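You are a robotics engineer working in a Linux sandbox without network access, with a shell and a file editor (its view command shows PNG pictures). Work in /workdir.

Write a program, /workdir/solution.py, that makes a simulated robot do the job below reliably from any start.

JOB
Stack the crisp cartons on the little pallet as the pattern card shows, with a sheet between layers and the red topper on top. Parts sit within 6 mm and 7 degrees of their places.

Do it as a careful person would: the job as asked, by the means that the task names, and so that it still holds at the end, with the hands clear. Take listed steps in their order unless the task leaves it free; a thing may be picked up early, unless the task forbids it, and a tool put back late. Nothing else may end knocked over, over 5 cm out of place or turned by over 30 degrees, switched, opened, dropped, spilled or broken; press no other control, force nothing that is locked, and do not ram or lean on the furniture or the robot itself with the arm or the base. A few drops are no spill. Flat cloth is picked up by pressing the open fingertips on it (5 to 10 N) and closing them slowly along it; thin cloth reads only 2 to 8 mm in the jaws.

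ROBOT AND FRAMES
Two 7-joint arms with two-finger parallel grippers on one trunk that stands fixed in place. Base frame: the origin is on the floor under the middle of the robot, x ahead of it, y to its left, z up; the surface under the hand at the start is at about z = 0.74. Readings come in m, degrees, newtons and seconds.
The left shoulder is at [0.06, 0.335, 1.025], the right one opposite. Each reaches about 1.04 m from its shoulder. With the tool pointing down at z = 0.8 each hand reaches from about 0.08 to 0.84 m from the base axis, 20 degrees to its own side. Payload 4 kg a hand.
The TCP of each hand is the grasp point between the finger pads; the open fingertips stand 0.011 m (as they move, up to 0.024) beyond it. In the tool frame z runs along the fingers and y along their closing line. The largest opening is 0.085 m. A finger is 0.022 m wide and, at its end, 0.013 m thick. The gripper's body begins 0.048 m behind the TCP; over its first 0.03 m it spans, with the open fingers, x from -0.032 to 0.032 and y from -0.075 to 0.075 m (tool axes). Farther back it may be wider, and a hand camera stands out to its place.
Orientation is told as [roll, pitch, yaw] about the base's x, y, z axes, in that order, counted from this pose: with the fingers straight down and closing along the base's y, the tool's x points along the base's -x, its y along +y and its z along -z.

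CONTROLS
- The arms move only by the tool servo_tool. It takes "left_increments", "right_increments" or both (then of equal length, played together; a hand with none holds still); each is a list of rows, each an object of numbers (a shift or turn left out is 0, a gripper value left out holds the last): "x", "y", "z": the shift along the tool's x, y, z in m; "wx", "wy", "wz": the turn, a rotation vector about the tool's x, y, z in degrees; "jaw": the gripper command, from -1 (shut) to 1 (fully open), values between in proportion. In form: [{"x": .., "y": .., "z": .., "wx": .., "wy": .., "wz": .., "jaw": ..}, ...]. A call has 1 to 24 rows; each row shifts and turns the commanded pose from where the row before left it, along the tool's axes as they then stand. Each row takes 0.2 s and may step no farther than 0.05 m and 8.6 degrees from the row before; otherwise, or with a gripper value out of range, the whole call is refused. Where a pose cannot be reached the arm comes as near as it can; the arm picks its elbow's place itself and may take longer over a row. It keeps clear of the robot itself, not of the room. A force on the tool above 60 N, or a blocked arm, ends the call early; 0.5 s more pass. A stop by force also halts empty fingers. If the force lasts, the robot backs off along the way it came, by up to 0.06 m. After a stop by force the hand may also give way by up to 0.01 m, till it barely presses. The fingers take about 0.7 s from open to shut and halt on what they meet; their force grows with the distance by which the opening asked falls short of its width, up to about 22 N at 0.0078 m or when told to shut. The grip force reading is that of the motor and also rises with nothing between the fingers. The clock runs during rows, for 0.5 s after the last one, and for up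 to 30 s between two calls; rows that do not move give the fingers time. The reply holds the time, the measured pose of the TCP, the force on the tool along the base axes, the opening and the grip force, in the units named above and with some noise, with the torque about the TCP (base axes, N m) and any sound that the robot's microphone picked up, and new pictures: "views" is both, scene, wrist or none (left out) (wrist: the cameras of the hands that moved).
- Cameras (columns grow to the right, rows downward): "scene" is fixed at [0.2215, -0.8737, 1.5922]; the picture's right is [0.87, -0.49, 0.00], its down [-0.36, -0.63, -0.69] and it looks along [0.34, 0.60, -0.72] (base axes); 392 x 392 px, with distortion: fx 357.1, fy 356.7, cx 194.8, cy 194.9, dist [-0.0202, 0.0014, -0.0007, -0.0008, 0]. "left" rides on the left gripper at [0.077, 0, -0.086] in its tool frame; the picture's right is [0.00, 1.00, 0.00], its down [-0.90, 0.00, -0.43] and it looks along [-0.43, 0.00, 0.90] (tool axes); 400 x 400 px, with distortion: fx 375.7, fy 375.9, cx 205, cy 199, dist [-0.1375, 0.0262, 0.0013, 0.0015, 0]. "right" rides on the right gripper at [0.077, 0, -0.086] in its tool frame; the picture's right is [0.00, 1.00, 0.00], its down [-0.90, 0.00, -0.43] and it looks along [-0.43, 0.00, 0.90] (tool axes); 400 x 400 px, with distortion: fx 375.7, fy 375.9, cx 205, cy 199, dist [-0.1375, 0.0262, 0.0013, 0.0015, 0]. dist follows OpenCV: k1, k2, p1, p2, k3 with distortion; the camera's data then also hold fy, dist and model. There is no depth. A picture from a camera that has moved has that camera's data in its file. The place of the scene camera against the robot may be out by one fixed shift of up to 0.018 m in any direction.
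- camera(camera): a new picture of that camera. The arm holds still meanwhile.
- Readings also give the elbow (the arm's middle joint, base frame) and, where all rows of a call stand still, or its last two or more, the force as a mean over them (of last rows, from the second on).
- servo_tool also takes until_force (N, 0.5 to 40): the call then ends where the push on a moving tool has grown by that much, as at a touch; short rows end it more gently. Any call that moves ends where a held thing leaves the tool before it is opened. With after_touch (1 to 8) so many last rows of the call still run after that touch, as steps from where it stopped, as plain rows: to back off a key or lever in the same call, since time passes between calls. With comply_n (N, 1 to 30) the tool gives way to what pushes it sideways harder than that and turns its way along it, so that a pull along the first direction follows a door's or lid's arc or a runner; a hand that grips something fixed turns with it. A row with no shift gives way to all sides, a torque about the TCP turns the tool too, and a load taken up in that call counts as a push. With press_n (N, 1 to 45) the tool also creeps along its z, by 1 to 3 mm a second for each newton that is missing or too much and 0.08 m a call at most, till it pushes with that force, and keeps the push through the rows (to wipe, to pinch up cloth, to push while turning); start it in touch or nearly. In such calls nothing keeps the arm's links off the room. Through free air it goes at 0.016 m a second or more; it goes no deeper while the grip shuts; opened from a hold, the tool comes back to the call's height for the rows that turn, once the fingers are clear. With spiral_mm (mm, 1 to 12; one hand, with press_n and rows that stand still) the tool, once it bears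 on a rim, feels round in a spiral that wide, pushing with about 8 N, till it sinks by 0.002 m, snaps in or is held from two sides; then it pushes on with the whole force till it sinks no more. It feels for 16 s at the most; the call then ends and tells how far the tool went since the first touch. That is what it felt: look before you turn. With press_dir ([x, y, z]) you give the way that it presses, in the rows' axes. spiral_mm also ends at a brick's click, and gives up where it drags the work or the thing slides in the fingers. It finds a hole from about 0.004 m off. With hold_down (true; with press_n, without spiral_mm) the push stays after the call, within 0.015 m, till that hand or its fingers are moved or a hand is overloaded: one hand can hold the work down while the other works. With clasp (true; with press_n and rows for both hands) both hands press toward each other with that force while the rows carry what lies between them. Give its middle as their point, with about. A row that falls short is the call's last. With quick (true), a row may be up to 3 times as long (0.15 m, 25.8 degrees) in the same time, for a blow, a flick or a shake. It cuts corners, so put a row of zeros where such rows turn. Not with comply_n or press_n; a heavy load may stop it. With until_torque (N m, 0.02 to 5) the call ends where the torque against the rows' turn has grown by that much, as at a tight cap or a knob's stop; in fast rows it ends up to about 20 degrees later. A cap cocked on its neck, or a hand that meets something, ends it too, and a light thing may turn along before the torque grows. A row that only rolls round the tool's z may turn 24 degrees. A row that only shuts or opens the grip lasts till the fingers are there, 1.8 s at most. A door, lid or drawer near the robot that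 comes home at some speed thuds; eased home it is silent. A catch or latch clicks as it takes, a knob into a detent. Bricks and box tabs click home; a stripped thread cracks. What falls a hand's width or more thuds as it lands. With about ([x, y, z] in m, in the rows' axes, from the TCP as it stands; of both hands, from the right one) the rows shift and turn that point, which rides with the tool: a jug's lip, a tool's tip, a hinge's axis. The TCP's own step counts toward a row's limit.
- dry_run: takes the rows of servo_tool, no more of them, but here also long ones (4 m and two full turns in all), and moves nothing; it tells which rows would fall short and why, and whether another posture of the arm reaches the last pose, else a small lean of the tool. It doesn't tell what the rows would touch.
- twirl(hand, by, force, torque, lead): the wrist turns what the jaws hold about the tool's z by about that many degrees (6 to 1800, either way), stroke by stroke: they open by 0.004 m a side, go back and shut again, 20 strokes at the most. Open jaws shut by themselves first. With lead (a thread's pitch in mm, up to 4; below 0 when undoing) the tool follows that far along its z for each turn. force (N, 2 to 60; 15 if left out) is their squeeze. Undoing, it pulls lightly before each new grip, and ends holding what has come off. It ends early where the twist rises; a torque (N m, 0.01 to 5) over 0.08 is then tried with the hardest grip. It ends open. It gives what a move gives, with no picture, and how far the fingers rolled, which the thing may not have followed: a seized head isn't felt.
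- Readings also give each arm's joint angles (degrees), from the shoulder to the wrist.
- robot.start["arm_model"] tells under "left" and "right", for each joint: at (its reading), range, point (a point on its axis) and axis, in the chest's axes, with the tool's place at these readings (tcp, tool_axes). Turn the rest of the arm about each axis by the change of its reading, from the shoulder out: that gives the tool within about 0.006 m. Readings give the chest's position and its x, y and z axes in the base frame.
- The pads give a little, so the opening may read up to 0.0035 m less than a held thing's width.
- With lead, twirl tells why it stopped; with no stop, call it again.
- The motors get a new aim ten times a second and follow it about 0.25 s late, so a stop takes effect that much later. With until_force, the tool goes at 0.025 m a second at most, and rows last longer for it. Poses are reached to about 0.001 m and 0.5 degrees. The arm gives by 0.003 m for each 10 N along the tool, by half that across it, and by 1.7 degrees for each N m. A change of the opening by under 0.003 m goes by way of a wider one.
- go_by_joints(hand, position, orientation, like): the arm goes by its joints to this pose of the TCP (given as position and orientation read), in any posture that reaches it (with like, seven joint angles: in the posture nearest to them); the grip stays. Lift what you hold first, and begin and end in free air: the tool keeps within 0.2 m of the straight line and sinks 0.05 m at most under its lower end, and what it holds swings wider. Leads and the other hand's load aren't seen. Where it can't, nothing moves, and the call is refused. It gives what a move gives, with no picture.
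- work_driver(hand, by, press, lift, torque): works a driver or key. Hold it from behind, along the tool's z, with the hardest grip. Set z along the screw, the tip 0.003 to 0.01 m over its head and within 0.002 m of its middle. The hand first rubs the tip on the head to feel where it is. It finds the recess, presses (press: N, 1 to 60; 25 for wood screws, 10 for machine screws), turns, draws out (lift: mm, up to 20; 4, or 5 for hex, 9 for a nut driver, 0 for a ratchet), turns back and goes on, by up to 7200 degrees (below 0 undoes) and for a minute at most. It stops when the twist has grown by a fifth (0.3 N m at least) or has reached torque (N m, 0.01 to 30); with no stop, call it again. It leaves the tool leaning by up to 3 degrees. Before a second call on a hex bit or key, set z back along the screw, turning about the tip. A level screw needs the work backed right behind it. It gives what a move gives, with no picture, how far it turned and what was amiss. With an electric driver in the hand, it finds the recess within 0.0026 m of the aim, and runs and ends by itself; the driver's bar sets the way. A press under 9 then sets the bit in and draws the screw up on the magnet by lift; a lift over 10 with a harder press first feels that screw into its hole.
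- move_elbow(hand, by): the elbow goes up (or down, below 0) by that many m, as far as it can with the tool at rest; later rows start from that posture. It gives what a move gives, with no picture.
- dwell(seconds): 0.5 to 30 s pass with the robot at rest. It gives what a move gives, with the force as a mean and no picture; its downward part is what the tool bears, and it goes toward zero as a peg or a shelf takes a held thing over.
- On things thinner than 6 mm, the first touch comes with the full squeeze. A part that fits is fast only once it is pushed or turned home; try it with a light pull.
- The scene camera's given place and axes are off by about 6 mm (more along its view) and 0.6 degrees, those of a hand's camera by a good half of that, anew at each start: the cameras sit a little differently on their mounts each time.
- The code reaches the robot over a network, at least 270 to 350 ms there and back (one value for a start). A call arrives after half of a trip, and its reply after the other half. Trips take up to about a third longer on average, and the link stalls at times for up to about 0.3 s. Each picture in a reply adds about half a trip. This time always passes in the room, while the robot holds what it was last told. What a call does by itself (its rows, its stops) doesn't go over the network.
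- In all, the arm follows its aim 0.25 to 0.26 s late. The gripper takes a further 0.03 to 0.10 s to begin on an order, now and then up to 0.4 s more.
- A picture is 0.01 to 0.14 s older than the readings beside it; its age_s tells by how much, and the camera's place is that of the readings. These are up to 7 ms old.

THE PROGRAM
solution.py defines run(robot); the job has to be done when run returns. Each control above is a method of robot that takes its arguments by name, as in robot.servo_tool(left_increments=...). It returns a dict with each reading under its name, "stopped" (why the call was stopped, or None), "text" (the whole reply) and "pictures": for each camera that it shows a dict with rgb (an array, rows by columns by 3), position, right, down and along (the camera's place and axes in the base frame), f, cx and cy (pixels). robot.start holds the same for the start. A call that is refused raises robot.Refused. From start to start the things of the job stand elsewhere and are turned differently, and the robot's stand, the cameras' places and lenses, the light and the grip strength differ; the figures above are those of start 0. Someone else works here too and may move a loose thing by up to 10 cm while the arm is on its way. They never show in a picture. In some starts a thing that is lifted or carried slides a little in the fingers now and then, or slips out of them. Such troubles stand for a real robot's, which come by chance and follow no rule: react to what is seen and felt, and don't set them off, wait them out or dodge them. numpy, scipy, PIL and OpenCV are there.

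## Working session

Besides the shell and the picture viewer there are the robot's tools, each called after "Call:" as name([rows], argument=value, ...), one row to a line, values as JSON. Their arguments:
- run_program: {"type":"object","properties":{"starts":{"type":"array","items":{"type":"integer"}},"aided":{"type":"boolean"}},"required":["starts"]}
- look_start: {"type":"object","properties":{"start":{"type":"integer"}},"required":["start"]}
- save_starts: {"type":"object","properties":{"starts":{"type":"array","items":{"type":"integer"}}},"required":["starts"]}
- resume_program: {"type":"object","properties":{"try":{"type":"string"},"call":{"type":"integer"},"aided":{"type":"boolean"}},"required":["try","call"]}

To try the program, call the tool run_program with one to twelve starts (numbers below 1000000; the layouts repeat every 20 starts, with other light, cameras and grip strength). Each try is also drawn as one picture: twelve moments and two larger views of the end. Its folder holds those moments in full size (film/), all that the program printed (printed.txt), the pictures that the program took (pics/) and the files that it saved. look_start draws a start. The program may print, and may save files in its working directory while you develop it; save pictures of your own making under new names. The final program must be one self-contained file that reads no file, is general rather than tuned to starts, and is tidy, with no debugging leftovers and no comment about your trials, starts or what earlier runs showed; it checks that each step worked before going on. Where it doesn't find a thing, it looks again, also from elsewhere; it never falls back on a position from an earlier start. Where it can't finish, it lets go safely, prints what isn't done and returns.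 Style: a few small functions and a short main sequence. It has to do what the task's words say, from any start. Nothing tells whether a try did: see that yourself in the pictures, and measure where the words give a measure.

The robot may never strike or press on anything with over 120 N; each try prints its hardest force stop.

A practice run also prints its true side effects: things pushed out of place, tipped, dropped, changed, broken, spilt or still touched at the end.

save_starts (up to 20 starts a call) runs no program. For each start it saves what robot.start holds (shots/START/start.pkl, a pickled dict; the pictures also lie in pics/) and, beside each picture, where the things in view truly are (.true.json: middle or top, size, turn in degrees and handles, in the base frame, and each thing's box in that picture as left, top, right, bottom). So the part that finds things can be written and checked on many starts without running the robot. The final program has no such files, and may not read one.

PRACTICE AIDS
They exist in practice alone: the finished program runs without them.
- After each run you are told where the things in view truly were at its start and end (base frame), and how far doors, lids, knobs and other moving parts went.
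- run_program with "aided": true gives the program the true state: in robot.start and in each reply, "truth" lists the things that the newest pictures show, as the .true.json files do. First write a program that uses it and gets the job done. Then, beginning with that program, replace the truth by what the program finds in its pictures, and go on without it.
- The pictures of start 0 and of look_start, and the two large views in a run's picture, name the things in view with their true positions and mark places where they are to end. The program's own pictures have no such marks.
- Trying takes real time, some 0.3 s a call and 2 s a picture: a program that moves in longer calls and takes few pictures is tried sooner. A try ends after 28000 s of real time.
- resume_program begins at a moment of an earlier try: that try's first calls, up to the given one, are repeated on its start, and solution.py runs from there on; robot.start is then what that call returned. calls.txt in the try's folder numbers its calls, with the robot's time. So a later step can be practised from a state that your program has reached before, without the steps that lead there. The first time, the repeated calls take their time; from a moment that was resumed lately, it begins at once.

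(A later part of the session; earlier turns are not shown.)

```bash
cd /workdir && cat src/b_vision.py
```

```text
# ---------------------------------------------------------------- seeing

# Hue, saturation and brightness (against the table's) after white balance.
TINTS = {"orange": ((9, 26), (0.30, 1), (0.2, 9)), "green": ((95, 190), (0.16, 1), (0.15, 9)),
         "blue": ((200, 235), (0.25, 1), (0.15, 9)), "band": ((150, 200), (0.16, 1), (0.15, 9)),
         "topper": ((-12, 8), (0.40, 1), (0.2, 9)), "sheet": ((23, 34), (0.34, 0.58), (0.2, 1.15)),
         "pallet": ((27, 50), (0.12, 0.42), (0.85, 9))}
EDGE_CONTRAST = 3.0
SLIDE = (0.025, 0.002, 0.03, 0, 0.5, 0)    # how far a held thing is followed (m and radians)
BENCH = ((0.12, 0.82), (-0.85, 0.55))      # the part of the table that is searched
CELL = 0.003
FINGER_ROW = 300                           # below it, the open fingers take up much of the picture


class Camera:
    """What is learnt about a hand camera: the error of its mount and its colour of grey."""

    def __init__(self):
        self.mount = np.eye(4)
        self.greys = []

    def learn_grey(self, rgb):
        pixels = rgb[:240:4, ::4].reshape(-1, 3) + 1.0
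        top = pixels.max(1)
        grey = pixels[(pixels.min(1) > 0.5 * top) & (top > 110) & (top < 254)]
        if len(self.greys) < 8 and len(grey) > 500:
            self.greys.append(np.median(grey, axis=0))

    @property
    def grey(self):
        return np.median(self.greys, axis=0) if self.greys else np.full(3, 190.0)


class View:
    """One picture of a hand camera."""

    def __init__(self, picture, camera, tool, opening):
        self.camera, self.tool, self.lens = camera, tool, picture
        self.rgb = cv2.GaussianBlur(np.float32(picture["rgb"]), (0, 0), 0.7)
        self.given = frame(*picture["position"])
        self.given[:3, :3] = np.transpose([picture[axis] for axis in ("right", "down", "along")])
        self.fingers = boxes_at(tool, finger_shape(opening))
        self.masks = {}
        camera.learn_grey(self.rgb)

    @property
    def pose(self):
        return self.given @ self.camera.mount

    def project(self, points):
        local = apply(inv(self.pose), points)
        depth = np.maximum(local[..., 2], 1e-3)
        x, y = np.clip(local[..., 0] / depth, -1.2, 1.2), np.clip(local[..., 1] / depth, -1.2, 1.2)
        k1, k2, p1, p2, k3 = self.lens["dist"]
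        r2 = x * x + y * y
        radial = 1 + r2 * (k1 + r2 * (k2 + r2 * k3))
        u = x * radial + 2 * p1 * x * y + p2 * (r2 + 2 * x * x)
        v = y * radial + 2 * p2 * x * y + p1 * (r2 + 2 * y * y)
        return np.stack([self.lens["f"] * u + self.lens["cx"],
                         self.lens["fy"] * v + self.lens["cy"]], -1)

    def shows(self, points, obstacles=()):
        pixels, eye = self.project(points), self.pose[:3, 3]
        seen = ((pixels > 4) & (pixels < np.array(self.rgb.shape[1::-1]) - 5)).all(1)
        low = seen & (pixels[:, 1] > self.lens["cy"])
        seen[low] = ~hidden(eye, 2 * points[low] - eye, self.fingers, 0.001)
        seen[seen] = ~hidden(eye, points[seen], obstacles, 0.0007)
        return seen

    def tinted(self, name):
        hsv = cv2.cvtColor(np.float32(self.rgb / self.camera.grey), cv2.COLOR_RGB2HSV)
        hsv[..., 0] = (hsv[..., 0] + 30) % 360 - 30
        low, high = np.transpose(TINTS[name])
        return ((hsv >= low) & (hsv <= high)).all(-1)

    def mask(self, kind):
        """Where the picture has this kind's colour; a carton's print counts as carton."""
        if kind not in self.masks:
            mask = self.tinted(kind)
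            if kind in COLOURS:
                mask = ndimage.binary_closing(np.pad(mask | self.tinted("band"), 3, "edge"),
                                              iterations=2)[3:-3, 3:-3]
                mask = ndimage.binary_fill_holes(mask)
            self.masks[kind] = np.float32(mask)
        return self.masks[kind]


def sample(image, pixels):
    flat = np.float32(pixels).reshape(-1, 2)
    padded = np.pad(flat, ((0, 512 - len(flat) % 512), (0, 0))).reshape(-1, 512, 2)
    values = cv2.remap(image, padded, None, cv2.INTER_LINEAR, borderMode=cv2.BORDER_REPLICATE)
    return values.reshape(-1, *image.shape[2:])[:len(flat)].reshape(*pixels.shape[:-1], *image.shape[2:])


def visible_edges(thing, view, obstacles):
    middles, spans, faces = EDGES[thing.kind]
    rays = apply(inv(thing.pose), view.pose[:3, 3]) - middles
    middles, spans = apply(thing.pose, middles), spans @ thing.pose[:3, :3].T
    keep = view.shows(middles) & ((rays * faces).max(1) > 0.07 * np.linalg.norm(rays, axis=1))
    if thing.kind == "sheet":
        keep &= middles[:, 2] > TABLE + RACK_HEIGHT
    keep[keep] = ~hidden(view.pose[:3, 3], middles[keep], thing.boxes(), -0.0002)
    for end in (-0.35, 0.35):
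        keep[keep] = view.shows((middles + end * spans)[keep], obstacles)
    keep &= np.linalg.norm(view.project(middles + spans) - view.project(middles), axis=1) > 3
    return middles[keep], spans[keep]


def edge_offsets(view, middles, spans, reach):
    """Normals of the edge pieces in the picture, and how far along them a real edge lies."""
    along = view.project(middles[:, None] + np.linspace(-0.35, 0.35, 5)[:, None] * spans[:, None])
    normals = (along[:, -1] - along[:, 0]) @ [[0, 1], [-1, 0]]
    normals /= np.linalg.norm(normals, axis=1, keepdims=True)
    steps = np.arange(-reach - 1, reach + 1.1, 0.5)
    profile = sample(view.rgb, along[:, :, None] + steps[:, None] * normals[:, None, None]).mean(1)
    slope = np.linalg.norm(profile[:, 2:] - profile[:, :-2], axis=-1)
    before, here, after, steps = slope[:, :-2], slope[:, 1:-1], slope[:, 2:], steps[2:-2]
    peaks = (here >= before) & (here > after) & (here > EDGE_CONTRAST)
    best = (np.arange(len(here)), (peaks * np.sqrt(here) * np.exp(-(steps / reach) ** 2)).argmax(1))
    fine = (after - before)[best] / np.maximum((2 * here - before - after)[best], 1e-6)
    return normals, np.where(peaks[best], steps[best[1]] + 0.25 * fine, np.nan)


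def edge_equations(thing, view, obstacles, reach):
    """Offsets of the edges, and their change with a nudge of the thing and of the camera."""
    middles, spans = visible_edges(thing, view, obstacles)
    if len(middles) == 0:
        return np.zeros(0), np.zeros((0, 6)), np.zeros((0, 6))
    zoom = max(1, 0.25 / np.linalg.norm(view.pose[:3, 3] - thing.place))
    normals, offsets = edge_offsets(view, middles, spans, round(2 * reach * zoom) / 2)
    normals, offsets = normals / zoom, offsets / zoom
    moved = view.project(middles[:, None] + 1e-5 * np.eye(3)) - view.project(middles)[:, None]
    pull = np.einsum("nij,nj->ni", moved, normals) / 1e-5
    rates = []
    for pose in (thing.pose, view.pose):
        local = pull @ pose[:3, :3]
        rates.append(np.hstack([local, np.cross(apply(inv(pose), middles), local)]))
    return offsets, rates[0], -rates[1]


def resting(thing):
    """The nudges that keep a thing on its support: two shifts and a turn about the vertical."""
    axes = thing.pose[:3, :3]
    return np.transpose([[*axes[0], 0, 0, 0], [*axes[1], 0, 0, 0], [0, 0, 0, *axes[2]]])


def gripped(thing):
    """The nudges that the fingers leave to a held thing."""
    return np.eye(6)[:, [0, 1, 2, 4]]


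def free(thing):
    return np.eye(6)


def sideways(thing):
    """The shift by which the fingers give way."""
    return np.eye(6)[:, [1]]


def fit(things, views, others=(), reaches=(6, 4, 3, 2, 2), freedom=resting, cameras=()):
    """Move the things (and the cameras' mounts) till their edges match the pictures."""
    for reach in reaches:
        ways = [freedom(thing) for thing in things]
        starts = np.cumsum([0] + [way.shape[1] for way in ways] + [6] * len(cameras))
        rows, offsets = [], []
        for i, thing in enumerate(things):
            near = [other for other in [*things, *others]
                    if np.linalg.norm(other.place - thing.place) < 0.3]
            obstacles = boxes_of(near, but=thing)
            for view in views:
                offset, by_thing, by_camera = edge_equations(thing, view, obstacles, reach)
                row = np.zeros((len(offset), starts[-1]))
                row[:, starts[i]:starts[i + 1]] = by_thing @ ways[i]
                if view.camera in cameras:
                    first = starts[len(things) + cameras.index(view.camera)]
                    row[:, first:first + 6] = by_camera
                rows.append(row[np.isfinite(offset)])
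                offsets.append(offset[np.isfinite(offset)])
        step = np.split(robust_solve(np.vstack(rows), np.concatenate(offsets), reach / 4), starts[1:])
        for thing, way, part in zip(things, ways, step):
            thing.pose = nudged(thing.pose, way @ part)
        for camera, part in zip(cameras, step[len(things):]):
            camera.mount = nudged(camera.mount, part)


def silhouette(view, things):
    covered = np.zeros(view.rgb.shape[:2], np.float32)
    for thing in things:
        points = thing.edges()
        if view.shows(points).any():
            cv2.fillConvexPoly(covered, cv2.convexHull(np.int32(view.project(points) + 0.5)), 1)
    return covered


def aim(camera, cartons, views):
    """Turns the camera's mount till the cartons' outlines fall on their colours."""
    scores, reach = 0, 18
    for view, colour in itertools.product(views, COLOURS):
        if view.camera is camera:
            model = silhouette(view, [thing for thing in cartons if thing.kind == colour])
            scores += cv2.matchTemplate(view.mask(colour), model[reach:-reach, reach:-reach], cv2.TM_CCORR)
    down, right = np.subtract(np.unravel_index(scores.argmax(), scores.shape), reach) / views[0].lens["f"]
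    camera.mount = nudged(camera.mount, (0, 0, 0, down, -right, 0))


def robust_solve(rows, offsets, scale):
    step, damping = np.zeros(rows.shape[1]), 2000 * np.eye(rows.shape[1])
    for width in (4 * scale, 2 * scale, scale, scale):
        weighted = rows.T / (1 + ((offsets - rows @ step) / width) ** 2)
        step = np.linalg.solve(weighted @ rows + damping, weighted @ offsets)
    return step


def support(thing, views, others):
    """The visible edge pieces that the pictures bear out: their lead over the rest, and their share."""
    obstacles = boxes_of(others, but=thing)
    offsets = np.concatenate([edge_equations(thing, view, obstacles, 2.5)[0] for view in views])
    hits = np.sum(np.abs(np.nan_to_num(offsets, nan=9)) < 1.3)
    return 2 * hits - len(offsets), hits / max(len(offsets), 10)


def edge_field(view):
    """How clearly the picture has an edge near each pixel, and which way (as a doubled angle)."""
    dx, dy = (cv2.Sobel(view.rgb, -1, *order) / 8 for order in ((1, 0), (0, 1)))
    field = np.dstack([(dx * dx - dy * dy).sum(-1), 2 * (dx * dy).sum(-1)])
    return cv2.GaussianBlur(field / ((dx * dx + dy * dy).sum(-1, keepdims=True) + 30), (0, 0), 2.5)


def after_nudges(thing, points, twists):
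    """Where these points of the thing would be after each of the nudges."""
    return apply(thing.pose, points @ Rotation.from_rotvec(-twists[:, 3:]).as_matrix() + twists[:, None, :3])


def edge_matches(thing, views, others, twists):
    """How well the thing's edges match the pictures after each of these nudges."""
    scores = np.zeros(len(twists))
    for view in views:
        middles, spans = visible_edges(thing, view, boxes_of(others, but=thing))
        if len(middles):
            ends = [apply(inv(thing.pose), middles + end * spans) for end in (0, 0.1)]
            here, ahead = (view.project(after_nudges(thing, end, twists)) for end in ends)
            across = 2 * np.arctan2(*np.moveaxis(ahead - here, -1, 0))
            field = sample(edge_field(view), here)
            scores += (field[..., 0] * np.cos(across) - field[..., 1] * np.sin(across)).sum(1)
    return scores


def locate(thing, views, others, freedom=resting, spread=(0.02, 0.02, 0.3)):
    """Fits the thing, if need be after a search round its supposed pose.

    Gives the share of its visible edges that the pictures bear out."""
    others = [other for other in others if other is not thing]

    def trial(pose):
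        twin = Thing(thing.kind, pose)
        fit([twin], views, others, (4, 3, 2, 2), freedom)
        return *support(twin, views, others), twin.pose

    trials = [trial(thing.pose)]
    if trials[0][0] < 22 or trials[0][1] < 0.85:
        nudges = np.random.default_rng(0).uniform(-1, 1, (12000 // len(views), len(spread)))
        twists = nudges * spread @ freedom(thing).T
        scores = edge_matches(thing, views, others, twists)
        for _ in range(6 if len(views) < 3 else 2):
            best = scores.argmax()
            trials.append(trial(nudged(thing.pose, twists[best])))
            scores[np.abs(nudges - nudges[best])[:, [0, -2, -1]].max(1) < 0.15] = -np.inf
    _, share, thing.pose = max(trials, key=lambda result: result[0])
    return share


def print_of(view, blur):
    """The picture's print, without slow changes of light and sheen."""
    return cv2.GaussianBlur(view.rgb, (0, 0), blur) - cv2.GaussianBlur(view.rgb, (0, 0), 3 * blur)


def follow_slide(thing, then, pose_then, now):
    """Moves a held thing till its print looks now as it did then. Gives how alike they are."""
    middle, size = thing.shape[-1]
    grid = np.meshgrid(np.linspace(-0.44, 0.44, 36), np.linspace(-0.37, 0.37, 16), 0.5)
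    points = middle + np.stack(grid, -1).reshape(-1, 3) * size
    pixels = then.project(apply(pose_then, points))
    shown = np.maximum(pixels, now.project(apply(thing.pose, points)))[:, 1] < 350
    points, pixels = points[shown], pixels[shown]
    random, centre = np.random.default_rng(0), points.mean(0)
    for scale in 0.6 ** np.arange(8):
        twists = random.uniform(-scale, scale, (5000 if scale == 1 else 500, 6)) * SLIDE
        twists[0] = 0
        twists[:, :3] += centre - Rotation.from_rotvec(twists[:, 3:]).apply(centre)
        known = sample(print_of(then, 2 + 7 * scale), pixels)
        seen = sample(print_of(now, 2 + 7 * scale), now.project(after_nudges(thing, points, twists)))
        known, seen = known - known.mean(0), seen - seen.mean(1, keepdims=True)
        alike = (known * seen).sum((1, 2)) / np.sqrt((known ** 2).sum() * (seen ** 2).sum((1, 2)) + 1)
        thing.pose = nudged(thing.pose, twists[alike.argmax()])
    return alike.max()


def follow_edges(thing, then, pose_then, now):
    """Moves a held thing without print as its edges have moved. Gives how well they fit now."""
    first = Thing(thing.kind, pose_then)
    locate(first, [then], [], gripped, (0.004, 0.003, 0.004, 0.03))
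    bias = inv(pose_then) @ first.pose
    thing.pose = thing.pose @ bias
    fit([thing], [now], [], (8, 5), sideways)
    share = locate(thing, [now], [], gripped, (0.02, 0.001, 0.025, 0.3))
    thing.pose = thing.pose @ inv(bias)
    return share


def bench_grid(height):
    xs, ys = (np.arange(low, high, CELL) for low, high in BENCH)
    return np.stack(np.meshgrid(xs, ys, [height], indexing="ij"), -1)[:, :, 0]


def colour_map(kind, views, height, others):
    """On a level plane over the bench: the share of the views that see this kind's colour."""
    grid = bench_grid(height)
    points = grid.reshape(-1, 3)
    votes, voters = np.zeros(len(points)), np.zeros(len(points))
    tall = [(at, half) for at, half in boxes_of(others)
            if at[2, 3] + np.abs(at[2, :3]) @ half > height + 0.01]
    for view in views:
        seen = view.shows(points, tall)
        votes[seen] += sample(view.mask(kind), view.project(points[seen]))
        voters += seen
    return np.float32((votes / (voters + 0.1)) ** 2).reshape(grid.shape[:2])


def outline_kernel(thing):
    """Positive on the thing's footprint, negative on a rim round it."""
    span = np.arange(-45, 46) * CELL
    points = np.stack(np.meshgrid(span, span, [0], indexing="ij"), -1)[:, :, 0]
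    columns = [(shifted(at, z=-at[2, 3]), half + np.abs(at[2, :3])) for at, half in thing.boxes()]
    gap = distance(points, columns)
    inside, rim = gap < CELL / 2, (gap >= CELL / 2) & (gap < 0.014)
    return np.float32(inside / inside.sum() - rim / rim.sum())


def guesses(kind, lie, height, views, others, count):
    """The likeliest places for a thing that lies like this, by its colour at this height."""
    colours, yaws = colour_map(kind, views, height, others), np.arange(0, 180, 5)
    scores = np.array([cv2.filter2D(colours, -1, outline_kernel(Thing(kind, frame(yaw=yaw) @ lie)),
                                    borderType=cv2.BORDER_CONSTANT) for yaw in yaws])
    best, found = scores.max(0), []
    best[distance(bench_grid(height), boxes_of(others)) < 0.002] = 0
    while len(found) < count and best.max() > 0.15:
        i, j = np.unravel_index(best.argmax(), best.shape)
        at = frame(BENCH[0][0] + i * CELL, BENCH[1][0] + j * CELL, yaw=yaws[scores[:, i, j].argmax()])
        found.append(Thing(kind, at @ lie))
        best[distance(bench_grid(height), found[-1].boxes()) < 0.024] = 0
    return found


def evidence(kind, view, others):
    """For each pixel: whether it speaks for a further thing of this kind, and how far one can see."""
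    score = view.mask(kind) * (2 - 0.9 * silhouette(view, [other for other in others if other.kind == kind])) - 1
    score[[0, -1]] = score[:, [0, -1]] = score[FINGER_ROW:] = 0
    depths = [np.where(silhouette(view, [other]), np.linalg.norm(other.place - view.pose[:3, 3]), 2) for other in others]
    return cv2.GaussianBlur(score, (0, 0), 1.5, borderType=cv2.BORDER_REPLICATE), np.float32(np.min(depths, 0))


def apparent_sizes(view, points, areas):
    rays = view.pose[:3, 3] - points
    return np.maximum((rays * areas).sum(-1), 0) / (rays * rays).sum(-1) ** 1.5


def coverage(thing, scored, obstacles, twists):
    """The sum of the pixels' scores within the thing's outline, after each of these nudges."""
    middle, size = thing.shape[0]
    patches, areas = box_faces(size, max(size) / 5)
    points = after_nudges(thing, patches + middle, twists)
    areas = after_nudges(thing, patches + middle + areas, twists) - points
    total = 10 * np.minimum(np.minimum(points[..., 2] - TABLE, distance(points, obstacles)).min(1), 0)
    for view, score, depth in scored:
        pixels = view.project(points)
        seen = np.linalg.norm(points - view.pose[:3, 3], axis=-1) < sample(depth, pixels)
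        total += (apparent_sizes(view, points, areas) * sample(score, pixels) * seen).sum(1)
    return total


def strays(kind, views, others, count):
    """The likeliest poses for a thing that has fallen and may lie in any way."""
    scored = [(view, *evidence(kind, view, others)) for view in views]
    grid = np.stack([bench_grid(height)[::4, ::4] for height in TABLE + np.arange(0.01, 0.26, 0.012)])
    seen = sum(sample(score, view.project(grid)) for view, score, _ in scored)
    likely = ndimage.gaussian_filter(np.maximum(seen, 0) * (distance(grid, boxes_of(others)) > 0), 2)
    for seed in range(count):
        thing = Thing(kind, frame(*grid.reshape(-1, 3)[likely.argmax()]))
        likely[np.linalg.norm(grid - thing.place, axis=-1) < 0.03] = 0
        near = [entry for entry in scored if entry[0].shows(thing.place + 0.05 * (np.eye(3) - 0.4)).any()]
        obstacles = boxes_of(other for other in others if np.linalg.norm(other.place - thing.place) < 0.17)
        best = differential_evolution(
            lambda twists: -coverage(thing, near, obstacles, twists.T), [(-0.06, 0.06)] * 3 + [(-1.7, 1.7)] * 3,
            maxiter=30, popsize=25, recombination=0.9, mutation=(0.3, 0.9), tol=0, polish=False,
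            seed=seed, updating="deferred", vectorized=True)
        pose = nudged(thing.pose, best.x)
        if pose[2, 2] < 0:
            pose = pose @ frame(z=2 * thing.shape[0][0][2], roll=180)
        for turn in (frame(), frame(roll=90) if kind in COLOURS else frame(yaw=90)):
            find = Thing(kind, pose @ turn)
            fit([find], views, others, (10, 8, 6, 5), free)
            yield locate(find, views, others, free, (0.008,) * 3 + (0.1,) * 3), find


def lettering(carton, views, others):
    """Above zero if the carton's bold name is where it should be: on its top and high on its sides."""
    total, across = 0, np.linspace(-1, 1, 5)
    for up, side in itertools.product((-1, 1), (-1, 0, 1)):
        normal = np.array([0, side, 0 if side else up])
        ys, zs = (0, up * 0.0155 + 0.005 * across) if side else (0.015 * across, 0)
        strip = np.stack(np.meshgrid(np.linspace(-0.025, 0.025, 20), ys, zs, indexing="ij"), -1)
        points = apply(carton.pose, strip.reshape(-1, 3) + normal * CARTON / 2)
        for view in views:
            if view.shows(points, boxes_of(others, but=carton)).all():
                shades = np.log(sample(view.rgb, view.project(points)) + 10).reshape(20, 5, 3)
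                busy = np.linalg.norm(np.diff(shades, axis=0), axis=-1).mean()
                size = apparent_sizes(view, points, carton.pose[:3, :3] @ normal).mean()
                total += up * (busy - 0.05) * size ** 2
    return total
```

```bash
cd /workdir && cat src/c_motion.py
```

```text
# ---------------------------------------------------------------- moving

WRIST = 0.31              # from the TCP back to the middle of the wrist
REACH = (0.255, 0.730)    # of the wrist from the shoulder
MARGIN = 0.025            # kept round everything on the way
SAG = 0.03                # kept under a load besides
HOVER = 0.06              # over a grip, for a last look
OPEN = 0.085
POSTURE = (-40, 19, -5, 77, 2, 84, 66)    # the joints of a parked arm


class Mishap(Exception):
    """A step didn't work; the job may go on after another look."""


@lru_cache(maxsize=None)
def hand_points(opening):
    return box_edges(hand_shape(opening), 0.008)[0]


def headroom(points, things):
    """How far these points have to rise to pass over the things and over any stray carton."""
    floor = np.full(len(points), TABLE + CARTON[2])
    for at, half in boxes_of(things):
        top = at[2, 3] + np.abs(at[2, :3]) @ half
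        if top > floor.min() + 0.002:
            over = distance(points * (1, 1, 0) + (0, 0, at[2, 3]), [(at, half)]) < MARGIN
            floor[over] = np.maximum(floor[over], top)
    return np.max(floor + MARGIN - points[:, 2])


def rows_through(tools):
    """Rows for servo_tool that lead from the first of these poses straight through the others."""
    rows = []
    for last, tool in zip(tools, tools[1:]):
        step = inv(last) @ tool
        turn = Rotation.from_matrix(step[:3, :3]).as_rotvec(degrees=True)
        count = int(max(np.linalg.norm(step[:3, 3]) / 0.04, np.linalg.norm(turn) / 8.4)) + 1
        for i in range(count):
            shift = Rotation.from_rotvec(-turn * i / count, degrees=True).apply(step[:3, 3])
            rows.append(dict(zip(("x", "y", "z", "wx", "wy", "wz"), (np.r_[shift, turn] / count).tolist())))
    return rows


class Arm:
    def __init__(self, robot, side):
        self.robot, self.side, self.reading = robot, side, robot.start
        self.sign = 1 if side == "left" else -1
        self.shoulder = np.array([0.06, 0.335 * self.sign, 1.025])
        self.home = frame(0.42, 0.60 * self.sign, 1.08, yaw=150 * self.sign) @ FINGERS_DOWN
        self.camera = Camera()
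        self.asked = OPEN   # the opening last asked for
        self.load = None    # the thing in the fingers
        self.grip = None    # the tool's pose in that thing's frame
        self.taken = None   # the hand's picture of the thing as it was gripped, and its pose then

    @property
    def tool(self):
        position, orientation = (self.reading[f"{self.side}_{name}"] for name in ("position", "orientation"))
        return frame(*position, *orientation) @ FINGERS_DOWN

    @property
    def opening(self):
        return self.reading[f"{self.side}_grip_width"]

    @property
    def holds(self):
        return self.opening > self.asked + 0.0014

    def bearing(self, tool):
        """The wrist's place from the shoulder, and how far the last joint is wound up (0 to 360)."""
        wrist = apply(tool, (0, 0, -WRIST)) - self.shoulder
        heading = np.degrees(np.arctan2(wrist[1], wrist[0]))
        return wrist, (self.sign * (angles(tool @ FINGERS_DOWN)[2] - heading) + 20) % 360 - 20, heading

    def strain(self, tool):
        """0 for a pose that is easy to work at, more near the arm's limits, infinite beyond them."""
        tilt = np.degrees(np.arccos(np.clip(-tool[2, 2], -1, 1)))
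        if tilt > 75 or tool[0, 2] < -0.45:
            return np.inf
        wrist, wind, _ = self.bearing(tool)
        low, high = np.linalg.norm(wrist), np.linalg.norm(wrist + (0, 0, CARTON[2] + MARGIN + SAG))
        if low < REACH[0] or high > REACH[1] or abs(wind - 180) > 145:
            return np.inf
        stretch = max(0, high - 0.67) + max(0, 0.29 - np.hypot(*wrist[:2]))
        return stretch / 0.04 + (abs(wind - 180) / 155) ** 6 + (tilt / 24) ** 2

    def outline(self, tool):
        """Points on the hand, and on the load as low as it may come by sliding."""
        points = apply(tool, hand_points(round(self.opening, 3)))
        if self.load:
            points = np.vstack([points, apply(shifted(tool @ inv(self.grip), z=-SAG), EDGES[self.load.kind][0])])
        return points

    def route(self, goal, things):
        """Poses that swing round the shoulder to the goal, just high enough to clear everything."""
        ends = []
        for tool in (self.tool, goal):
            x, y, _ = tool[:3, 3] - self.shoulder
            _, wind, heading = self.bearing(tool)
            ends.append(np.r_[np.hypot(x, y), np.arctan2(y, x), tool[2, 3],
                              angles(tool @ FINGERS_DOWN)[:2], heading + self.sign * wind])
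        count = int(max(np.linalg.norm((goal - self.tool)[:3, 3]) / 0.028,
                        np.linalg.norm((ends[1] - ends[0])[3:]) / 8)) + 2
        tools = [frame(*self.shoulder[:2] + radius * np.array([np.cos(swing), np.sin(swing)]), *rest)
                 @ FINGERS_DOWN for radius, swing, *rest in np.linspace(*ends, count)]
        heights = [tool[2, 3] + max(0, headroom(self.outline(tool), things)) for tool in tools]
        apart = np.abs(np.arange(count) - np.arange(count)[:, None])
        for tool, height in zip(tools, (heights - 0.025 * np.maximum(apart - 1, 0)).max(1)):
            tool[2, 3] = height
        return tools

    def play(self, rows, **options):
        """Runs the rows; gives why they were stopped, if they were."""
        for first in range(0, len(rows), 24):
            self.reading = self.robot.servo_tool(**{f"{self.side}_increments": rows[first:first + 24]}, **options)
            if self.load:
                self.load.pose = self.tool @ inv(self.grip)
                if not self.holds:
                    lost, self.load = self.load, None
                    lost.pose = frame(z=-1)
                    raise Mishap(f"the {lost.kind} part left the fingers")
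            if self.reading["stopped"]:
                return self.reading["stopped"]
        return None

    def move(self, *tools, **options):
        if self.play(rows_through([self.tool, *tools]), **options):
            raise Mishap("the hand met something on its way")

    def settle(self, *tools):
        for _ in range(4):
            self.move(*tools)
            tools, error = tools[-1:], inv(tools[-1]) @ self.tool
            if np.linalg.norm(error[:3, 3]) < 0.0007 and np.abs(angles(error)).max() < 0.5:
                return
        if np.linalg.norm(error[:3, 3]) > 0.003:
            raise Mishap("the hand doesn't reach its place")

    def feel(self, tool, force):
        """Goes slowly to this pose or to a touch; gives the distance that a touch has left."""
        for legs in range(int(np.linalg.norm((tool - self.tool)[:3, 3]) / 0.04) + 1, 0, -1):
            goal = shifted(tool, *(self.tool - tool)[:3, 3] * (legs - 1) / legs)
            if self.play(rows_through([self.tool, goal]), until_force=force):
                return np.linalg.norm((tool - self.tool)[:3, 3])
        return 0

    def unwind(self):
        """Goes home by the joints, high over the bench, if the arm is in an unusual posture."""
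        if np.abs(np.subtract(self.reading[f"{self.side}_joint angles"], POSTURE)).max() > 60:
            self.move(shifted(self.tool, z=max(0, 1.12 - self.tool[2, 3])))
            with suppress(self.robot.Refused):
                self.reading = self.robot.go_by_joints(
                    hand=self.side, position=(self.home[:3, 3] + (0, 0, 0.04)).tolist(),
                    orientation=angles(self.home @ FINGERS_DOWN).tolist(), like=list(POSTURE))

    def set_fingers(self, opening):
        self.asked = opening
        if abs(opening - self.opening) > 0.001:
            self.play([{"jaw": 2 * opening / OPEN - 1}, {"x": 0}])

    def look(self):
        self.play([{"x": 0}] * 2, views="wrist")
        return View(self.reading["pictures"][self.side], self.camera, self.tool, self.opening)


# ---------------------------------------------------------------- planning

DEPTH = 0.010      # of the TCP under the top of what it grips
RELEASE = 0.010    # how much wider than a thing the fingers open to let it go
PLAYS = (0.005, 0.008, 0.012, 0.017, 0.025, 0.05)    # how much wider they may come to grip it
SHIFTS = (0, 0.014, 0.028, 0.040, 0.055, 0.072)      # of a grip from the middle of a thing

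# The tool's pose in the thing's frame, and the angle by which the fingers may come askew.
Grip = namedtuple("Grip", "cost pose width slant")
Plan = namedtuple("Plan", "cost arm thing grip opening place act", defaults=(None, None))


@lru_cache(maxsize=None)
def grips(kind, plain):
    """The ways to grip such a thing; plain ones come from its top, near its middle."""
    middle, size = SHAPES[kind][-1]
    shifts, leans = (SHIFTS[:2], (0, 25)) if plain else (SHIFTS, (0, 25, 45))
    slants = (0, 20, 40) if kind == "sheet" and not plain else (0,)
    choices = [np.union1d(values, np.negative(values)) for values in (shifts, leans, slants)]
    found = []
    for turn in Rotation.create_group("O").as_matrix().round():
        side = frame(*middle)
        side[:3, :3] = turn
        length, width, height = np.abs(size @ turn)
        if width < 0.07 and (turn[2, 2] > 0 or kind == "sheet" or not plain):
            found += [Grip(abs(shift) / 0.02 + abs(slant) / 8,
                           side @ frame(x=shift, z=height / 2 - DEPTH, pitch=lean) @ FINGERS_DOWN, width, slant)
                      for shift, lean, slant in itertools.product(*choices) if abs(shift) < length / 2 - 0.005]
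    return found


def grip_tool(thing, grip):
    return thing.pose @ grip.pose @ frame(roll=grip.slant) if grip.slant else thing.pose @ grip.pose


def around(point, things):
    return [thing for thing in things if np.linalg.norm((thing.place - point)[:2]) < 0.26]


def hand_room(tool, opening, things):
    """The least distance of the hand from the things and the table."""
    near, points = around(apply(tool, (0, 0, -0.08)), things), apply(tool, hand_points(round(opening, 3)))
    edges = np.vstack([np.zeros((1, 3))] + [thing.edges() for thing in near])
    return min(points[:, 2].min() - TABLE, distance(points, boxes_of(near)).min(),
               distance(edges, boxes_at(tool, hand_shape(opening))).min())


def thing_room(thing, place, things):
    """The least distance of the thing, at this place, from what stands beside it."""
    edges = Thing(thing.kind, place).edges()
    floor = edges[:, 2].min() + SKIRT * (thing.kind == "topper") + 0.005
    beside = [other for other in around(place[:3, 3], things) if other.edges()[:, 2].max() > floor]
    return distance(edges, boxes_of(beside, but=thing)).min()


def place_room(plan, grip, things):
    """The least room round the hand and the thing when it is set down."""
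    others = [other for other in things if other is not plan.thing]
    return min(hand_room(plan.place @ grip, plan.grip.width + RELEASE, others),
               thing_room(plan.thing, plan.place, others) + 0.002)


def tightness(room):
    return np.inf if room < 0.0013 else max(0, 0.008 - room) / 0.003


def pickups(arms, thing, choices, things):
    """Those of these grips that an arm reaches and has room for, as plans without a place."""
    found = []
    for grip in choices:
        tool = grip_tool(thing, grip)
        strains = {arm: arm.strain(tool) for arm in arms}
        if min(strains.values()) < np.inf:
            openings = [min(OPEN, grip.width + play) for play in PLAYS]
            rooms = [min(hand_room(tool, opening, things), 0.012) for opening in openings]
            cost = grip.cost + tightness(max(rooms)) + 2 * sum(tried is grip for tried in thing.tried)
            found += [Plan(cost + strain, arm, thing, grip, openings[np.argmax(rooms)])
                      for arm, strain in strains.items() if cost + strain < np.inf]
    return found


def best_plan(picks, places, things, act):
    """The cheapest way to go on from one of these pickups to one of these places."""
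    options = [pick._replace(cost=pick.cost + pick.arm.strain(place @ pick.grip.pose), place=place, act=act)
               for pick in picks for place in places]
    best, least = None, np.inf
    for plan in sorted(options, key=lambda plan: plan.cost):
        if plan.cost < least:
            cost = plan.cost + tightness(place_room(plan, plan.grip.pose, things))
            if cost < least:
                best, least = plan._replace(cost=cost), cost
    return best


def least_strain(arms, thing, place):
    """A rough cost of bringing the thing to this place, by reach alone."""
    straight = [grip.pose for grip in grips(thing.kind, True) if grip.cost == 0 and grip.pose[2, 2] < -0.99]
    return min(6, *(sum(min(arm.strain(pose @ grip) for grip in straight) for pose in (thing.pose, place))
                    for arm in arms))
```

```bash
cd /workdir && cat src/d_job.py
```

```text
# ---------------------------------------------------------------- the bench

STOCK = {"pallet": 1, **dict.fromkeys(COLOURS, 4), "sheet": 2, "topper": 1}
# The share of its edges that the pictures must bear out, for a new find and for a known thing.
FOUND = {"sheet": 0.63, "topper": 0.6, "pallet": 0.7, **dict.fromkeys(COLOURS, 0.7)}
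STILL_THERE = 0.58
# Places of the TCP (x, y, yaw) from which the hands look over the bench.
LOOKOUTS = {"right": ((0.55, -0.15, -90), (0.55, -0.42, -90), (0.48, -0.50, -180),
                      (0.50, -0.20, -180), (0.42, -0.55, -270), (0.58, -0.33, -270)),
            "left": ((0.45, 0.00, 90), (0.58, 0.15, 90), (0.55, 0.26, 180),
                     (0.48, 0.05, 180), (0.41, 0.32, 270), (0.57, 0.15, 270))}


class Unfinished(Exception):
    """The job can't go on."""


class Bench:
    """The two arms and what is known about the things."""

    def __init__(self, robot):
        self.right, self.left = self.arms = Arm(robot, "right"), Arm(robot, "left")
        self.built, self.loose = [], []
        self.level = TABLE

    @property
    def things(self):
        return self.built + self.loose

    def of(self, kind):
        return [thing for thing in self.loose if thing.kind == kind]

    def park(self, arm):
        if np.linalg.norm((arm.tool - arm.home)[:3, 3]) > 0.05:
            arm.move(*arm.route(arm.home, self.things))
            arm.unwind()

    def travel(self, arm, goal):
        """Brings the hand to the goal, or as near over it as is clear."""
        self.park(self.left if arm is self.right else self.right)
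        arm.move(*arm.route(goal, [thing for thing in self.things if thing is not arm.load]))

    def look_from(self, arm, x, y, z, yaw):
        self.travel(arm, frame(x, y, z, yaw=yaw) @ FINGERS_DOWN)
        return arm.look()

    def look_over(self, attempt):
        views = []
        for arm in self.arms:
            arm.set_fingers(OPEN)
            views += [self.look_from(arm, x - 0.015 * attempt, y, 1.10 + 0.02 * attempt, yaw + 15 * attempt * arm.sign)
                      for x, y, yaw in LOOKOUTS[arm.side]]
        return views

    def look_closely(self, arm, x, y, z):
        arm.set_fingers(OPEN)
        return [self.look_from(arm, x, y - 0.04 * side, z + 0.17, 90 * side) for side in (-1, 1)]

    def rough_finds(self, kind, views, count):
        """Guesses at where things of this kind are, on the table or on the stack."""
        if kind == "pallet":
            return guesses(kind, frame(z=TABLE + PALLET_HEIGHT), TABLE + PALLET_HEIGHT, views, [], count)
        if kind == "sheet":
            found = guesses(kind, frame(z=TABLE + 0.085, roll=90), TABLE + 0.125, views, self.things, count + 1)
            return found + guesses(kind, frame(z=self.level + SHEET[2] / 2), self.level + SHEET[2], views, self.things, 1)
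        found = []
        for floor in {TABLE, max(TABLE, self.level - SKIRT * (kind == "topper"))}:
            if kind == "topper":
                plates = guesses(kind, frame(z=floor), floor + TOPPER_PLATE, views, self.things, 1)
                found += [Thing(kind, plate.pose @ frame(yaw=yaw)) for plate in plates for yaw in (0, 90)]
            else:
                found += guesses(kind, frame(z=floor + CARTON[2] / 2), floor + CARTON[2], views, self.things, count)
        return found

    def missing(self):
        return {kind: count - sum(thing.kind == kind for thing in self.things)
                for kind, count in STOCK.items() if sum(thing.kind == kind for thing in self.things) < count}

    def update(self, views):
        """Keeps the loose things that the pictures bear out, and finds the missing ones."""
        things = self.things
        self.loose = [thing for thing in self.loose if locate(thing, views, things) > STILL_THERE]
        for kind, count in self.missing().items():
            finds = [(locate(find, views, [thing for thing in self.things if not overlap(thing, find)]), find)
                     for find in self.rough_finds(kind, views, count + 2)]
            if self.built and sum(share > 0.88 for share, _ in finds) < count:
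                finds += [(share - 0.1, find) for share, find in strays(kind, views[-12:], self.things, 4)]
            for share, find in sorted(finds, key=lambda pair: -pair[0]):
                if (kind in self.missing() and share > FOUND[kind]
                        and not any(overlap(thing, find) for thing in self.things)):
                    if self.built and kind in COLOURS and lettering(find, views, self.things) < 0:
                        find.pose = find.pose @ frame(roll=180)
                    self.loose.append(find)

    def first_look(self):
        """Finds the things and, with the surest of them, the error of the cameras' mounts."""
        for arm in self.arms:
            arm.unwind()
        views = self.look_over(0)
        cameras = [arm.camera for arm in self.arms]
        for _ in range(3):
            cartons = [find for colour in COLOURS for find in self.rough_finds(colour, views, 4)]
            for camera in cameras:
                aim(camera, cartons, views)
        self.loose = cartons
        fit(cartons, views, reaches=(6, 6, 5, 5, 4, 4, 3, 2, 2), cameras=cameras)
        self.survey(views)
        if not self.of("pallet"):
            raise Unfinished("the pallet wasn't found")
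        pallet = self.of("pallet")[0]
        views += self.look_closely(self.left, *pallet.place + (0, 0.25, 0.02))
        views += self.look_closely(self.right, *pallet.place)
        sure = [thing for thing in self.loose if thing.kind in ("pallet", *COLOURS)]
        fit(sure, views, [thing for thing in self.loose if thing not in sure], (4, 3, 2, 2, 2), cameras=cameras)
        self.update(views)
        self.settle_level([pallet], pallet.place[2])
        if "sheet" not in self.missing():
            x, y, _ = np.mean([sheet.place for sheet in self.of("sheet")], axis=0)
            self.built.append(Thing("rack", frame(x, y, TABLE, yaw=angles(self.of("sheet")[0].pose)[2])))
        return frame(*pallet.place, yaw=angles(pallet.pose)[2] % 180 - 90)

    def survey(self, views=None):
        """Looks over the whole bench, and again from elsewhere while something is missing."""
        views = views or self.look_over(0)
        self.update(views)
        for attempt in (1, 2):
            if self.missing():
                views += self.look_over(attempt)
                self.update(views)

    def settle_level(self, things, top):
        self.built += things
        self.loose = [thing for thing in self.loose if thing not in things]
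        self.level = top


def overlap(one, other):
    sunk = distance(other.edges(), one.boxes()) < -0.005
    return np.linalg.norm(one.place - other.place) < 0.03 or sunk.mean() > 0.05


# ---------------------------------------------------------------- handling

SEATED = 0.6    # the misfit up to which a part counts as in its place


def misfit(thing, place):
    """How far the thing is from its place, as a share of what is allowed."""
    error = inv(place) @ thing.pose
    period = 90 if thing.kind == "sheet" else 180
    turns = (angles(error) + (180, 180, period / 2)) % (360, 360, period) - (180, 180, period / 2)
    return max(np.linalg.norm(error[:3, 3]) / 0.006, np.abs(turns).max() / 7)


def centred(grip, meant):
    """The grip as the fingers make it: they leave only shifts and a turn in their own plane."""
    error = inv(meant) @ grip
    return meant @ frame(x=error[0, 3], z=error[2, 3], pitch=angles(error)[1])


def pick_up(bench, plan):
    arm, thing, expected = plan.arm, plan.thing, plan.thing.pose
    thing.tried.append(plan.grip)
    bench.travel(arm, backed(grip_tool(thing, plan.grip), HOVER))
    arm.set_fingers(OPEN)
    if locate(thing, [arm.look()], bench.things) < STILL_THERE or misfit(thing, expected) > 1.5:
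        raise Mishap(f"the {thing.kind} part isn't where it was")
    arm.set_fingers(plan.opening)
    tool = grip_tool(thing, plan.grip)
    arm.settle(backed(tool, HOVER), backed(tool, 0.04))
    if arm.feel(tool, 4) > 0.005:
        arm.move(backed(arm.tool, HOVER))
        raise Mishap(f"the fingers landed on something at the {thing.kind} part")
    arm.set_fingers(max(0, plan.grip.width - (0.0044 if thing.kind in COLOURS else 0.006)))
    arm.grip = centred(inv(thing.pose) @ arm.tool, plan.grip.pose)
    arm.taken = arm.look(), arm.tool @ inv(arm.grip)
    if not arm.holds or not sits_well(plan, bench.things):
        let_go(arm, plan.opening)
        raise Mishap(f"the {thing.kind} part wasn't gripped as meant")
    arm.load = thing


def sits_well(plan, things):
    """Whether the opening and the picture show the thing in the fingers about as it should be."""
    thing, (view, pose) = plan.thing, plan.arm.taken
    if thing.kind == "sheet" or has_fallen(thing):
        return True
    seen, others = Thing(thing.kind, pose), [other for other in things if other is not thing]
    share = locate(seen, [view], others, gripped, (0.04, 0.002, 0.006, 0.03))
    return (share > 0.35 and abs((inv(pose) @ seen.pose)[0, 3]) < 0.007
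            and plan.arm.opening < plan.grip.width + 0.005)


def check_grip(arm):
    """Sees how the load sits in the fingers now; it may have slid."""
    view, thing = arm.look(), arm.load
    seen = Thing(thing.kind, thing.pose)
    follow, least = (follow_slide, 0.85) if thing.kind in COLOURS else (follow_edges, 0.7)
    if follow(seen, *arm.taken, view) < least:
        raise Mishap(f"the {thing.kind} part has slid far in the fingers")
    arm.grip = centred(inv(seen.pose) @ arm.tool, arm.grip)
    thing.pose = arm.tool @ inv(arm.grip)


def let_go(arm, opening):
    arm.load = None
    arm.set_fingers(opening)
    arm.move(backed(arm.tool, HOVER + 0.01))


def lower(arm, place, rim):
    """Lowers the load till it stands; where it meets a rim, tries a little to each side."""
    for x, y in ((0, 0), (1, 1), (-1, -1), (1, -1), (-1, 1)):
        goal = shifted(place, 0.002 * x, 0.002 * y)
        check_grip(arm)
        arm.settle(shifted(goal @ arm.grip, z=rim + 0.006))
        if arm.feel(shifted(goal @ arm.grip, z=-0.025), 2.5) < 0.031:
            return
        arm.move(shifted(goal @ arm.grip, z=rim + 0.012))
    raise Mishap(f"the {arm.load.kind} part doesn't go down into its place")


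def release(bench, plan):
    """Lets go of the thing and sees that it stays there."""
    arm, thing = plan.arm, plan.thing
    let_go(arm, plan.grip.width + RELEASE)
    thing.pose, thing.tried = plan.place, []
    arm.set_fingers(OPEN)
    if locate(thing, [arm.look()], bench.things) < STILL_THERE:
        raise Mishap(f"the {thing.kind} part isn't where it was set down")


def put_on_stack(bench, plan):
    arm, thing, place = plan.arm, plan.thing, plan.place
    rim = SKIRT * (thing.kind == "topper")
    bench.travel(arm, shifted(place @ arm.grip, z=rim + 0.03))
    check_grip(arm)
    if place_room(plan, arm.grip, bench.things) < 0:
        raise Mishap(f"the {thing.kind} part has slid too far to be set down here")
    arm.settle(shifted(place @ arm.grip, z=thing.place[2] - place[2, 3]))
    if arm.feel(shifted(place @ arm.grip, z=rim + 0.012), 3) > 0.005:
        raise Mishap(f"the {thing.kind} part landed on something")
    lower(arm, place, rim)
    release(bench, plan)


def put_on_table(bench, plan):
    tool = plan.place @ plan.arm.grip
    bench.travel(plan.arm, shifted(tool, z=0.03))
    plan.arm.feel(shifted(tool, z=-0.025), 2.5)
    release(bench, plan)


def stack(bench, plan):
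    """Carries a part to its place; if it can't be set down there, back to where it was."""
    origin = plan.thing.pose
    pick_up(bench, plan)
    try:
        put_on_stack(bench, plan)
    finally:
        if plan.arm.load:
            put_on_table(bench, plan._replace(place=origin))


def set_aside(bench, plan):
    pick_up(bench, plan)
    put_on_table(bench, plan)


def push(bench, arm, opening, start, end):
    """Comes down beside a thing and pushes it, with the flank of the fingers."""
    bench.travel(arm, shifted(start, z=0.05))
    arm.set_fingers(opening)
    arm.settle(shifted(start, z=max(0.02, TABLE + 0.095 - start[2, 3])))
    if arm.feel(start, 2) < 0.003:
        arm.feel(end, 3)
        back = (start - end)[:3, 3]
        arm.move(shifted(arm.tool, *0.008 * back / np.linalg.norm(back)))
    arm.move(shifted(arm.tool, z=0.05))


def shove(bench, plan):
    push(bench, plan.arm, plan.opening, grip_tool(plan.thing, plan.grip), plan.place @ plan.grip.pose)
    plan.thing.pose = plan.place
    if locate(plan.thing, bench.look_closely(plan.arm, *plan.thing.place + (0, 0, 0.05)), bench.things) < STILL_THERE:
        raise Mishap(f"the {plan.thing.kind} part isn't where it was pushed to")


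def find_on_stack(bench, sheet):
    views = bench.look_closely(bench.right, *bench.built[0].place[:2], bench.level)
    if locate(sheet, views, bench.things, spread=(0.04, 0.04, 0.5)) < FOUND["sheet"]:
        raise Mishap("the sheet isn't on the stack")


def lay_sheet(bench, plan):
    """Lays a sheet on the stack, far edge first, and draws the finger from under the near one."""
    arm, sheet, normal = plan.arm, plan.thing, plan.thing.pose[:3, 2]
    x, y, _ = bench.built[0].place
    pick_up(bench, plan)
    lifted = shifted(arm.tool, *0.055 * (normal * normal[2] + (0, 0, 1)))
    if stands_up(plan.thing):
        arm.move(lifted, shifted(lifted, *(x + 0.13, y - 0.04, 1.09) - lifted[:3, 3]))
    else:
        arm.move(lifted)
    tool = plan.place @ arm.grip
    bench.travel(arm, tool)
    arm.settle(shifted(tool, z=0.025))
    arm.feel(tool, 2)
    arm.load = None
    arm.set_fingers(OPEN)
    arm.feel(shifted(arm.tool, z=-0.025), 3)
    arm.move(shifted(arm.tool, y=-0.05), shifted(arm.tool, y=-0.06, z=0.10))
    sheet.pose = shifted(bench.built[0].pose, y=-0.025, z=bench.level + SHEET[2] / 2 - bench.built[0].place[2])
    find_on_stack(bench, sheet)


def square_sheet(bench, sheet, place):
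    """Pushes the edge that sticks out most till it is flush with the cartons."""
    arm = bench.right
    sides = [frame(*place[:3, 3], yaw=angles(place)[2] + yaw) for yaw in (0, 90, 180, 270)]
    out, side = max(((apply(inv(side), sheet.edges())[:, 0].max(), side) for side in sides), key=lambda pair: pair[0])
    start, flush = (side @ frame(x=edge + 0.011, z=fingertip(OPEN) - 0.008) for edge in (out + 0.008, SHEET[0] / 2 + 0.001))
    turn = min((frame(yaw=yaw) @ FINGERS_DOWN for yaw in (0, 180)), key=lambda turn: arm.strain(start @ turn) + (turn[0, 0] > 0) * 0.1)
    push(bench, arm, OPEN, start @ turn, flush @ turn)
    find_on_stack(bench, sheet)


def set_down(arm):
    """Lowers whatever the hand still holds onto what is under it, and lets go."""
    if arm.load:
        arm.feel(shifted(arm.tool, z=TABLE + 0.03 - arm.tool[2, 3]), 3)
        let_go(arm, OPEN)


def recover(bench):
    for arm in bench.arms:
        set_down(arm)
    bench.survey()


# ---------------------------------------------------------------- choosing the next move

UPRIGHT = [frame(z=TABLE + CARTON[2] / 2, yaw=yaw) for yaw in (0, 90, 180, 270)]
# On either end, with the top looking at the robot or to a side.
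ON_END = [frame(z=TABLE + CARTON[0] / 2, pitch=90, yaw=yaw) @ frame(yaw=end) for yaw in (90, 180, 270) for end in (0, 180)]


def has_fallen(thing):
    return thing.kind in COLOURS and thing.pose[2, 2] < 0.995


def stands_up(sheet):
    return abs(sheet.pose[2, 2]) < 0.2


def first(options):
    return next(filter(None, options), None)


def stacking(bench, candidates, places):
    """The best way to fill the first of the places that leaves the others easy to reach."""
    costs = np.array([[least_strain(bench.arms, thing, place) for place in places[1:]] for thing in candidates])
    picks = []
    for i, thing in enumerate(candidates):
        rest = np.delete(costs, i, axis=0)
        later = rest[linear_sum_assignment(rest)].sum()
        picks += [pick._replace(cost=pick.cost + later)
                  for pick in pickups(bench.arms, thing, grips(thing.kind, True), bench.things)]
    return best_plan(picks, [places[0], places[0] @ frame(yaw=180)], bench.things, stack)


def laying(bench, sheets, places):
    """The best way to bring the first sheet aslant over the stack, its far edge a little short of its place."""
    sheet = sheets[0]
    aslant = places[0] @ frame(0, SHEET[1] / 2 - 0.022, 0.006, roll=-25) @ frame(y=-SHEET[1] / 2)
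    places = [aslant @ frame(roll=roll, yaw=yaw) for roll in (0, 180) for yaw in (0, 90, 180, 270)]
    return first(best_plan(pickups([bench.right], sheet, grips("sheet", plain), bench.things), places, bench.things, lay_sheet)
                 for plain in (stands_up(sheet), False))


def moves_aside(bench, carton, lies):
    """Ways to stand the carton on free parts of the table, those nearest to the pallet first."""
    x, y, _ = bench.built[0].place
    picks = pickups(bench.arms, carton, grips(carton.kind, False), bench.things)
    for aside, ahead, side in itertools.product(np.arange(0.2, 0.41, 0.05), np.arange(-0.06, 0.19, 0.06), (1, -1)):
        places = [shifted(lie, x + ahead, y + side * aside) for lie in lies]
        places = [place for place in places if thing_room(carton, place, bench.things) > 0.025]
        yield best_plan(picks, places, bench.things, set_aside)


def shoves(bench, carton):
    """Ways to push a carton that is hemmed in along its length."""
    for length, yaw in itertools.product((0.04, 0.07, 0.10), (0, 180)):
        ahead = frame(*carton.place[:2], TABLE + 0.054, yaw=angles(carton.pose)[2] + yaw)
        behind = [inv(carton.pose) @ ahead @ frame(x=-CARTON[0] / 2 - 0.017, yaw=turn) @ FINGERS_DOWN for turn in (0, 180)]
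        place = shifted(carton.pose, *length * ahead[:3, 0])
        x, y, _ = place[:3, 3] - bench.built[0].place
        if carton.place[2] < TABLE + 0.036 and -0.13 < x < 0.23 and abs(y) < 0.42:
            picks = pickups(bench.arms, carton, [Grip(0, pose, 0.01, 0) for pose in behind], bench.things)
            yield best_plan(picks, [place], bench.things, shove)


def leading_to(goal, plans):
    """The first of these plans after which the goal can be planned."""
    for plan in itertools.islice(filter(None, plans), 6):
        before, plan.thing.pose = plan.thing.pose, plan.place
        possible, plan.thing.pose = goal(), before
        if possible:
            return plan
    return None


def righting(bench, carton):
    """A way to stand a fallen carton upright, or else on its end, from where that can be done."""
    def upright():
        return first(moves_aside(bench, carton, UPRIGHT))
    return upright() or leading_to(upright, moves_aside(bench, carton, ON_END))


def making_room(bench, goal, spots):
    """A move of a carton near these spots after which the goal can be planned."""
    def nearness(thing):
        return np.linalg.norm(thing.place - spots, axis=1).min()
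    cartons = sorted((thing for thing in bench.loose if thing.kind in COLOURS and nearness(thing) < 0.16), key=nearness)
    return (first(leading_to(goal, moves_aside(bench, carton, UPRIGHT)) for carton in cartons)
            or first(leading_to(goal, shoves(bench, carton)) for carton in cartons))


def next_move(bench, candidates, places):
    """Rights a fallen carton, or else brings a part to the first of the places; makes room if need be."""
    goals = [(partial(righting, bench, thing), [thing.place]) for thing in bench.loose if has_fallen(thing)]
    standing = [thing for thing in candidates if not has_fallen(thing)]
    bring = laying if candidates[0].kind == "sheet" else stacking
    goals.append((partial(bring, bench, standing, places), [places[0][:3, 3], *(thing.place for thing in standing)]))
    return first(goal() or making_room(bench, goal, spots) for goal, spots in goals)


# ---------------------------------------------------------------- the job

def pattern(pallet):
    """The levels of the stack from the bottom up: kind, places and the height of the top."""
    base = pallet
    for colour, hand in LAYERS:
        if base is not pallet:
            yield "sheet", [shifted(base, z=SHEET[2] / 2)], base[2, 3] + SHEET[2]
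            base = shifted(base, z=SHEET[2])
        yield colour, [base @ frame(yaw=hand * yaw) @ frame(PINWHEEL[1], hand * PINWHEEL[0], CARTON[2] / 2, yaw=90)
                       for yaw in (0, 90, 180, 270)], base[2, 3] + CARTON[2]
        base = shifted(base, z=CARTON[2])
    yield "topper", [base @ frame(z=-SKIRT, yaw=90)], base[2, 3] - SKIRT + TOPPER_HEIGHT


def seated_at(bench, kind, places):
    return [thing for thing in bench.of(kind) if min(misfit(thing, place) for place in places) < SEATED]


def next_step(bench, kind, places, top):
    """Brings one part of this level. Gives True once a look from above shows all in their places."""
    seated = seated_at(bench, kind, places)
    empty = [place for place in places if all(misfit(thing, place) >= SEATED for thing in seated)]
    candidates = [thing for thing in bench.of(kind) if thing not in seated]
    if not empty:
        views = bench.look_closely(bench.right, *bench.built[0].place[:2], top - 0.02)
        if min(locate(thing, views, bench.things) for thing in seated) < STILL_THERE:
            raise Mishap(f"a {kind} part isn't where it was set down")
        return seated_at(bench, kind, places) == seated
    if not candidates:
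        raise Mishap(f"a {kind} part wasn't found")
    candidates.sort(key=lambda thing: np.linalg.norm(thing.place - empty[0][:3, 3]))
    if kind == "sheet" and abs(candidates[0].place[2] - empty[0][2, 3]) < 0.006 and candidates[0].pose[2, 2] > 0.99:
        square_sheet(bench, candidates[0], empty[0])
        return False
    plan = next_move(bench, candidates, empty)
    if not plan:
        raise Mishap(f"no way was found to bring a {kind} part")
    plan.act(bench, plan)
    return False


def build_level(bench, kind, places, top):
    mishap = None
    for _ in range(len(places) + 10):
        try:
            if mishap:
                print("Looking again:", mishap)
                recover(bench)
            mishap = None
            if next_step(bench, kind, places, top):
                return bench.settle_level(seated_at(bench, kind, places), top)
        except Mishap as trouble:
            mishap = trouble
    raise Unfinished(f"the {kind} level and all above it; {mishap or 'it stays out of place'}")


def run(robot):
    bench = Bench(robot)
    try:
        for level in pattern(bench.first_look()):
            build_level(bench, *level)
        print("The stack is complete.")
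    except (Unfinished, Mishap, robot.Refused) as reason:
        print("Not done:", reason)
    for arm in bench.arms:
        with suppress(Mishap, robot.Refused):
            set_down(arm)
            bench.park(arm)
```

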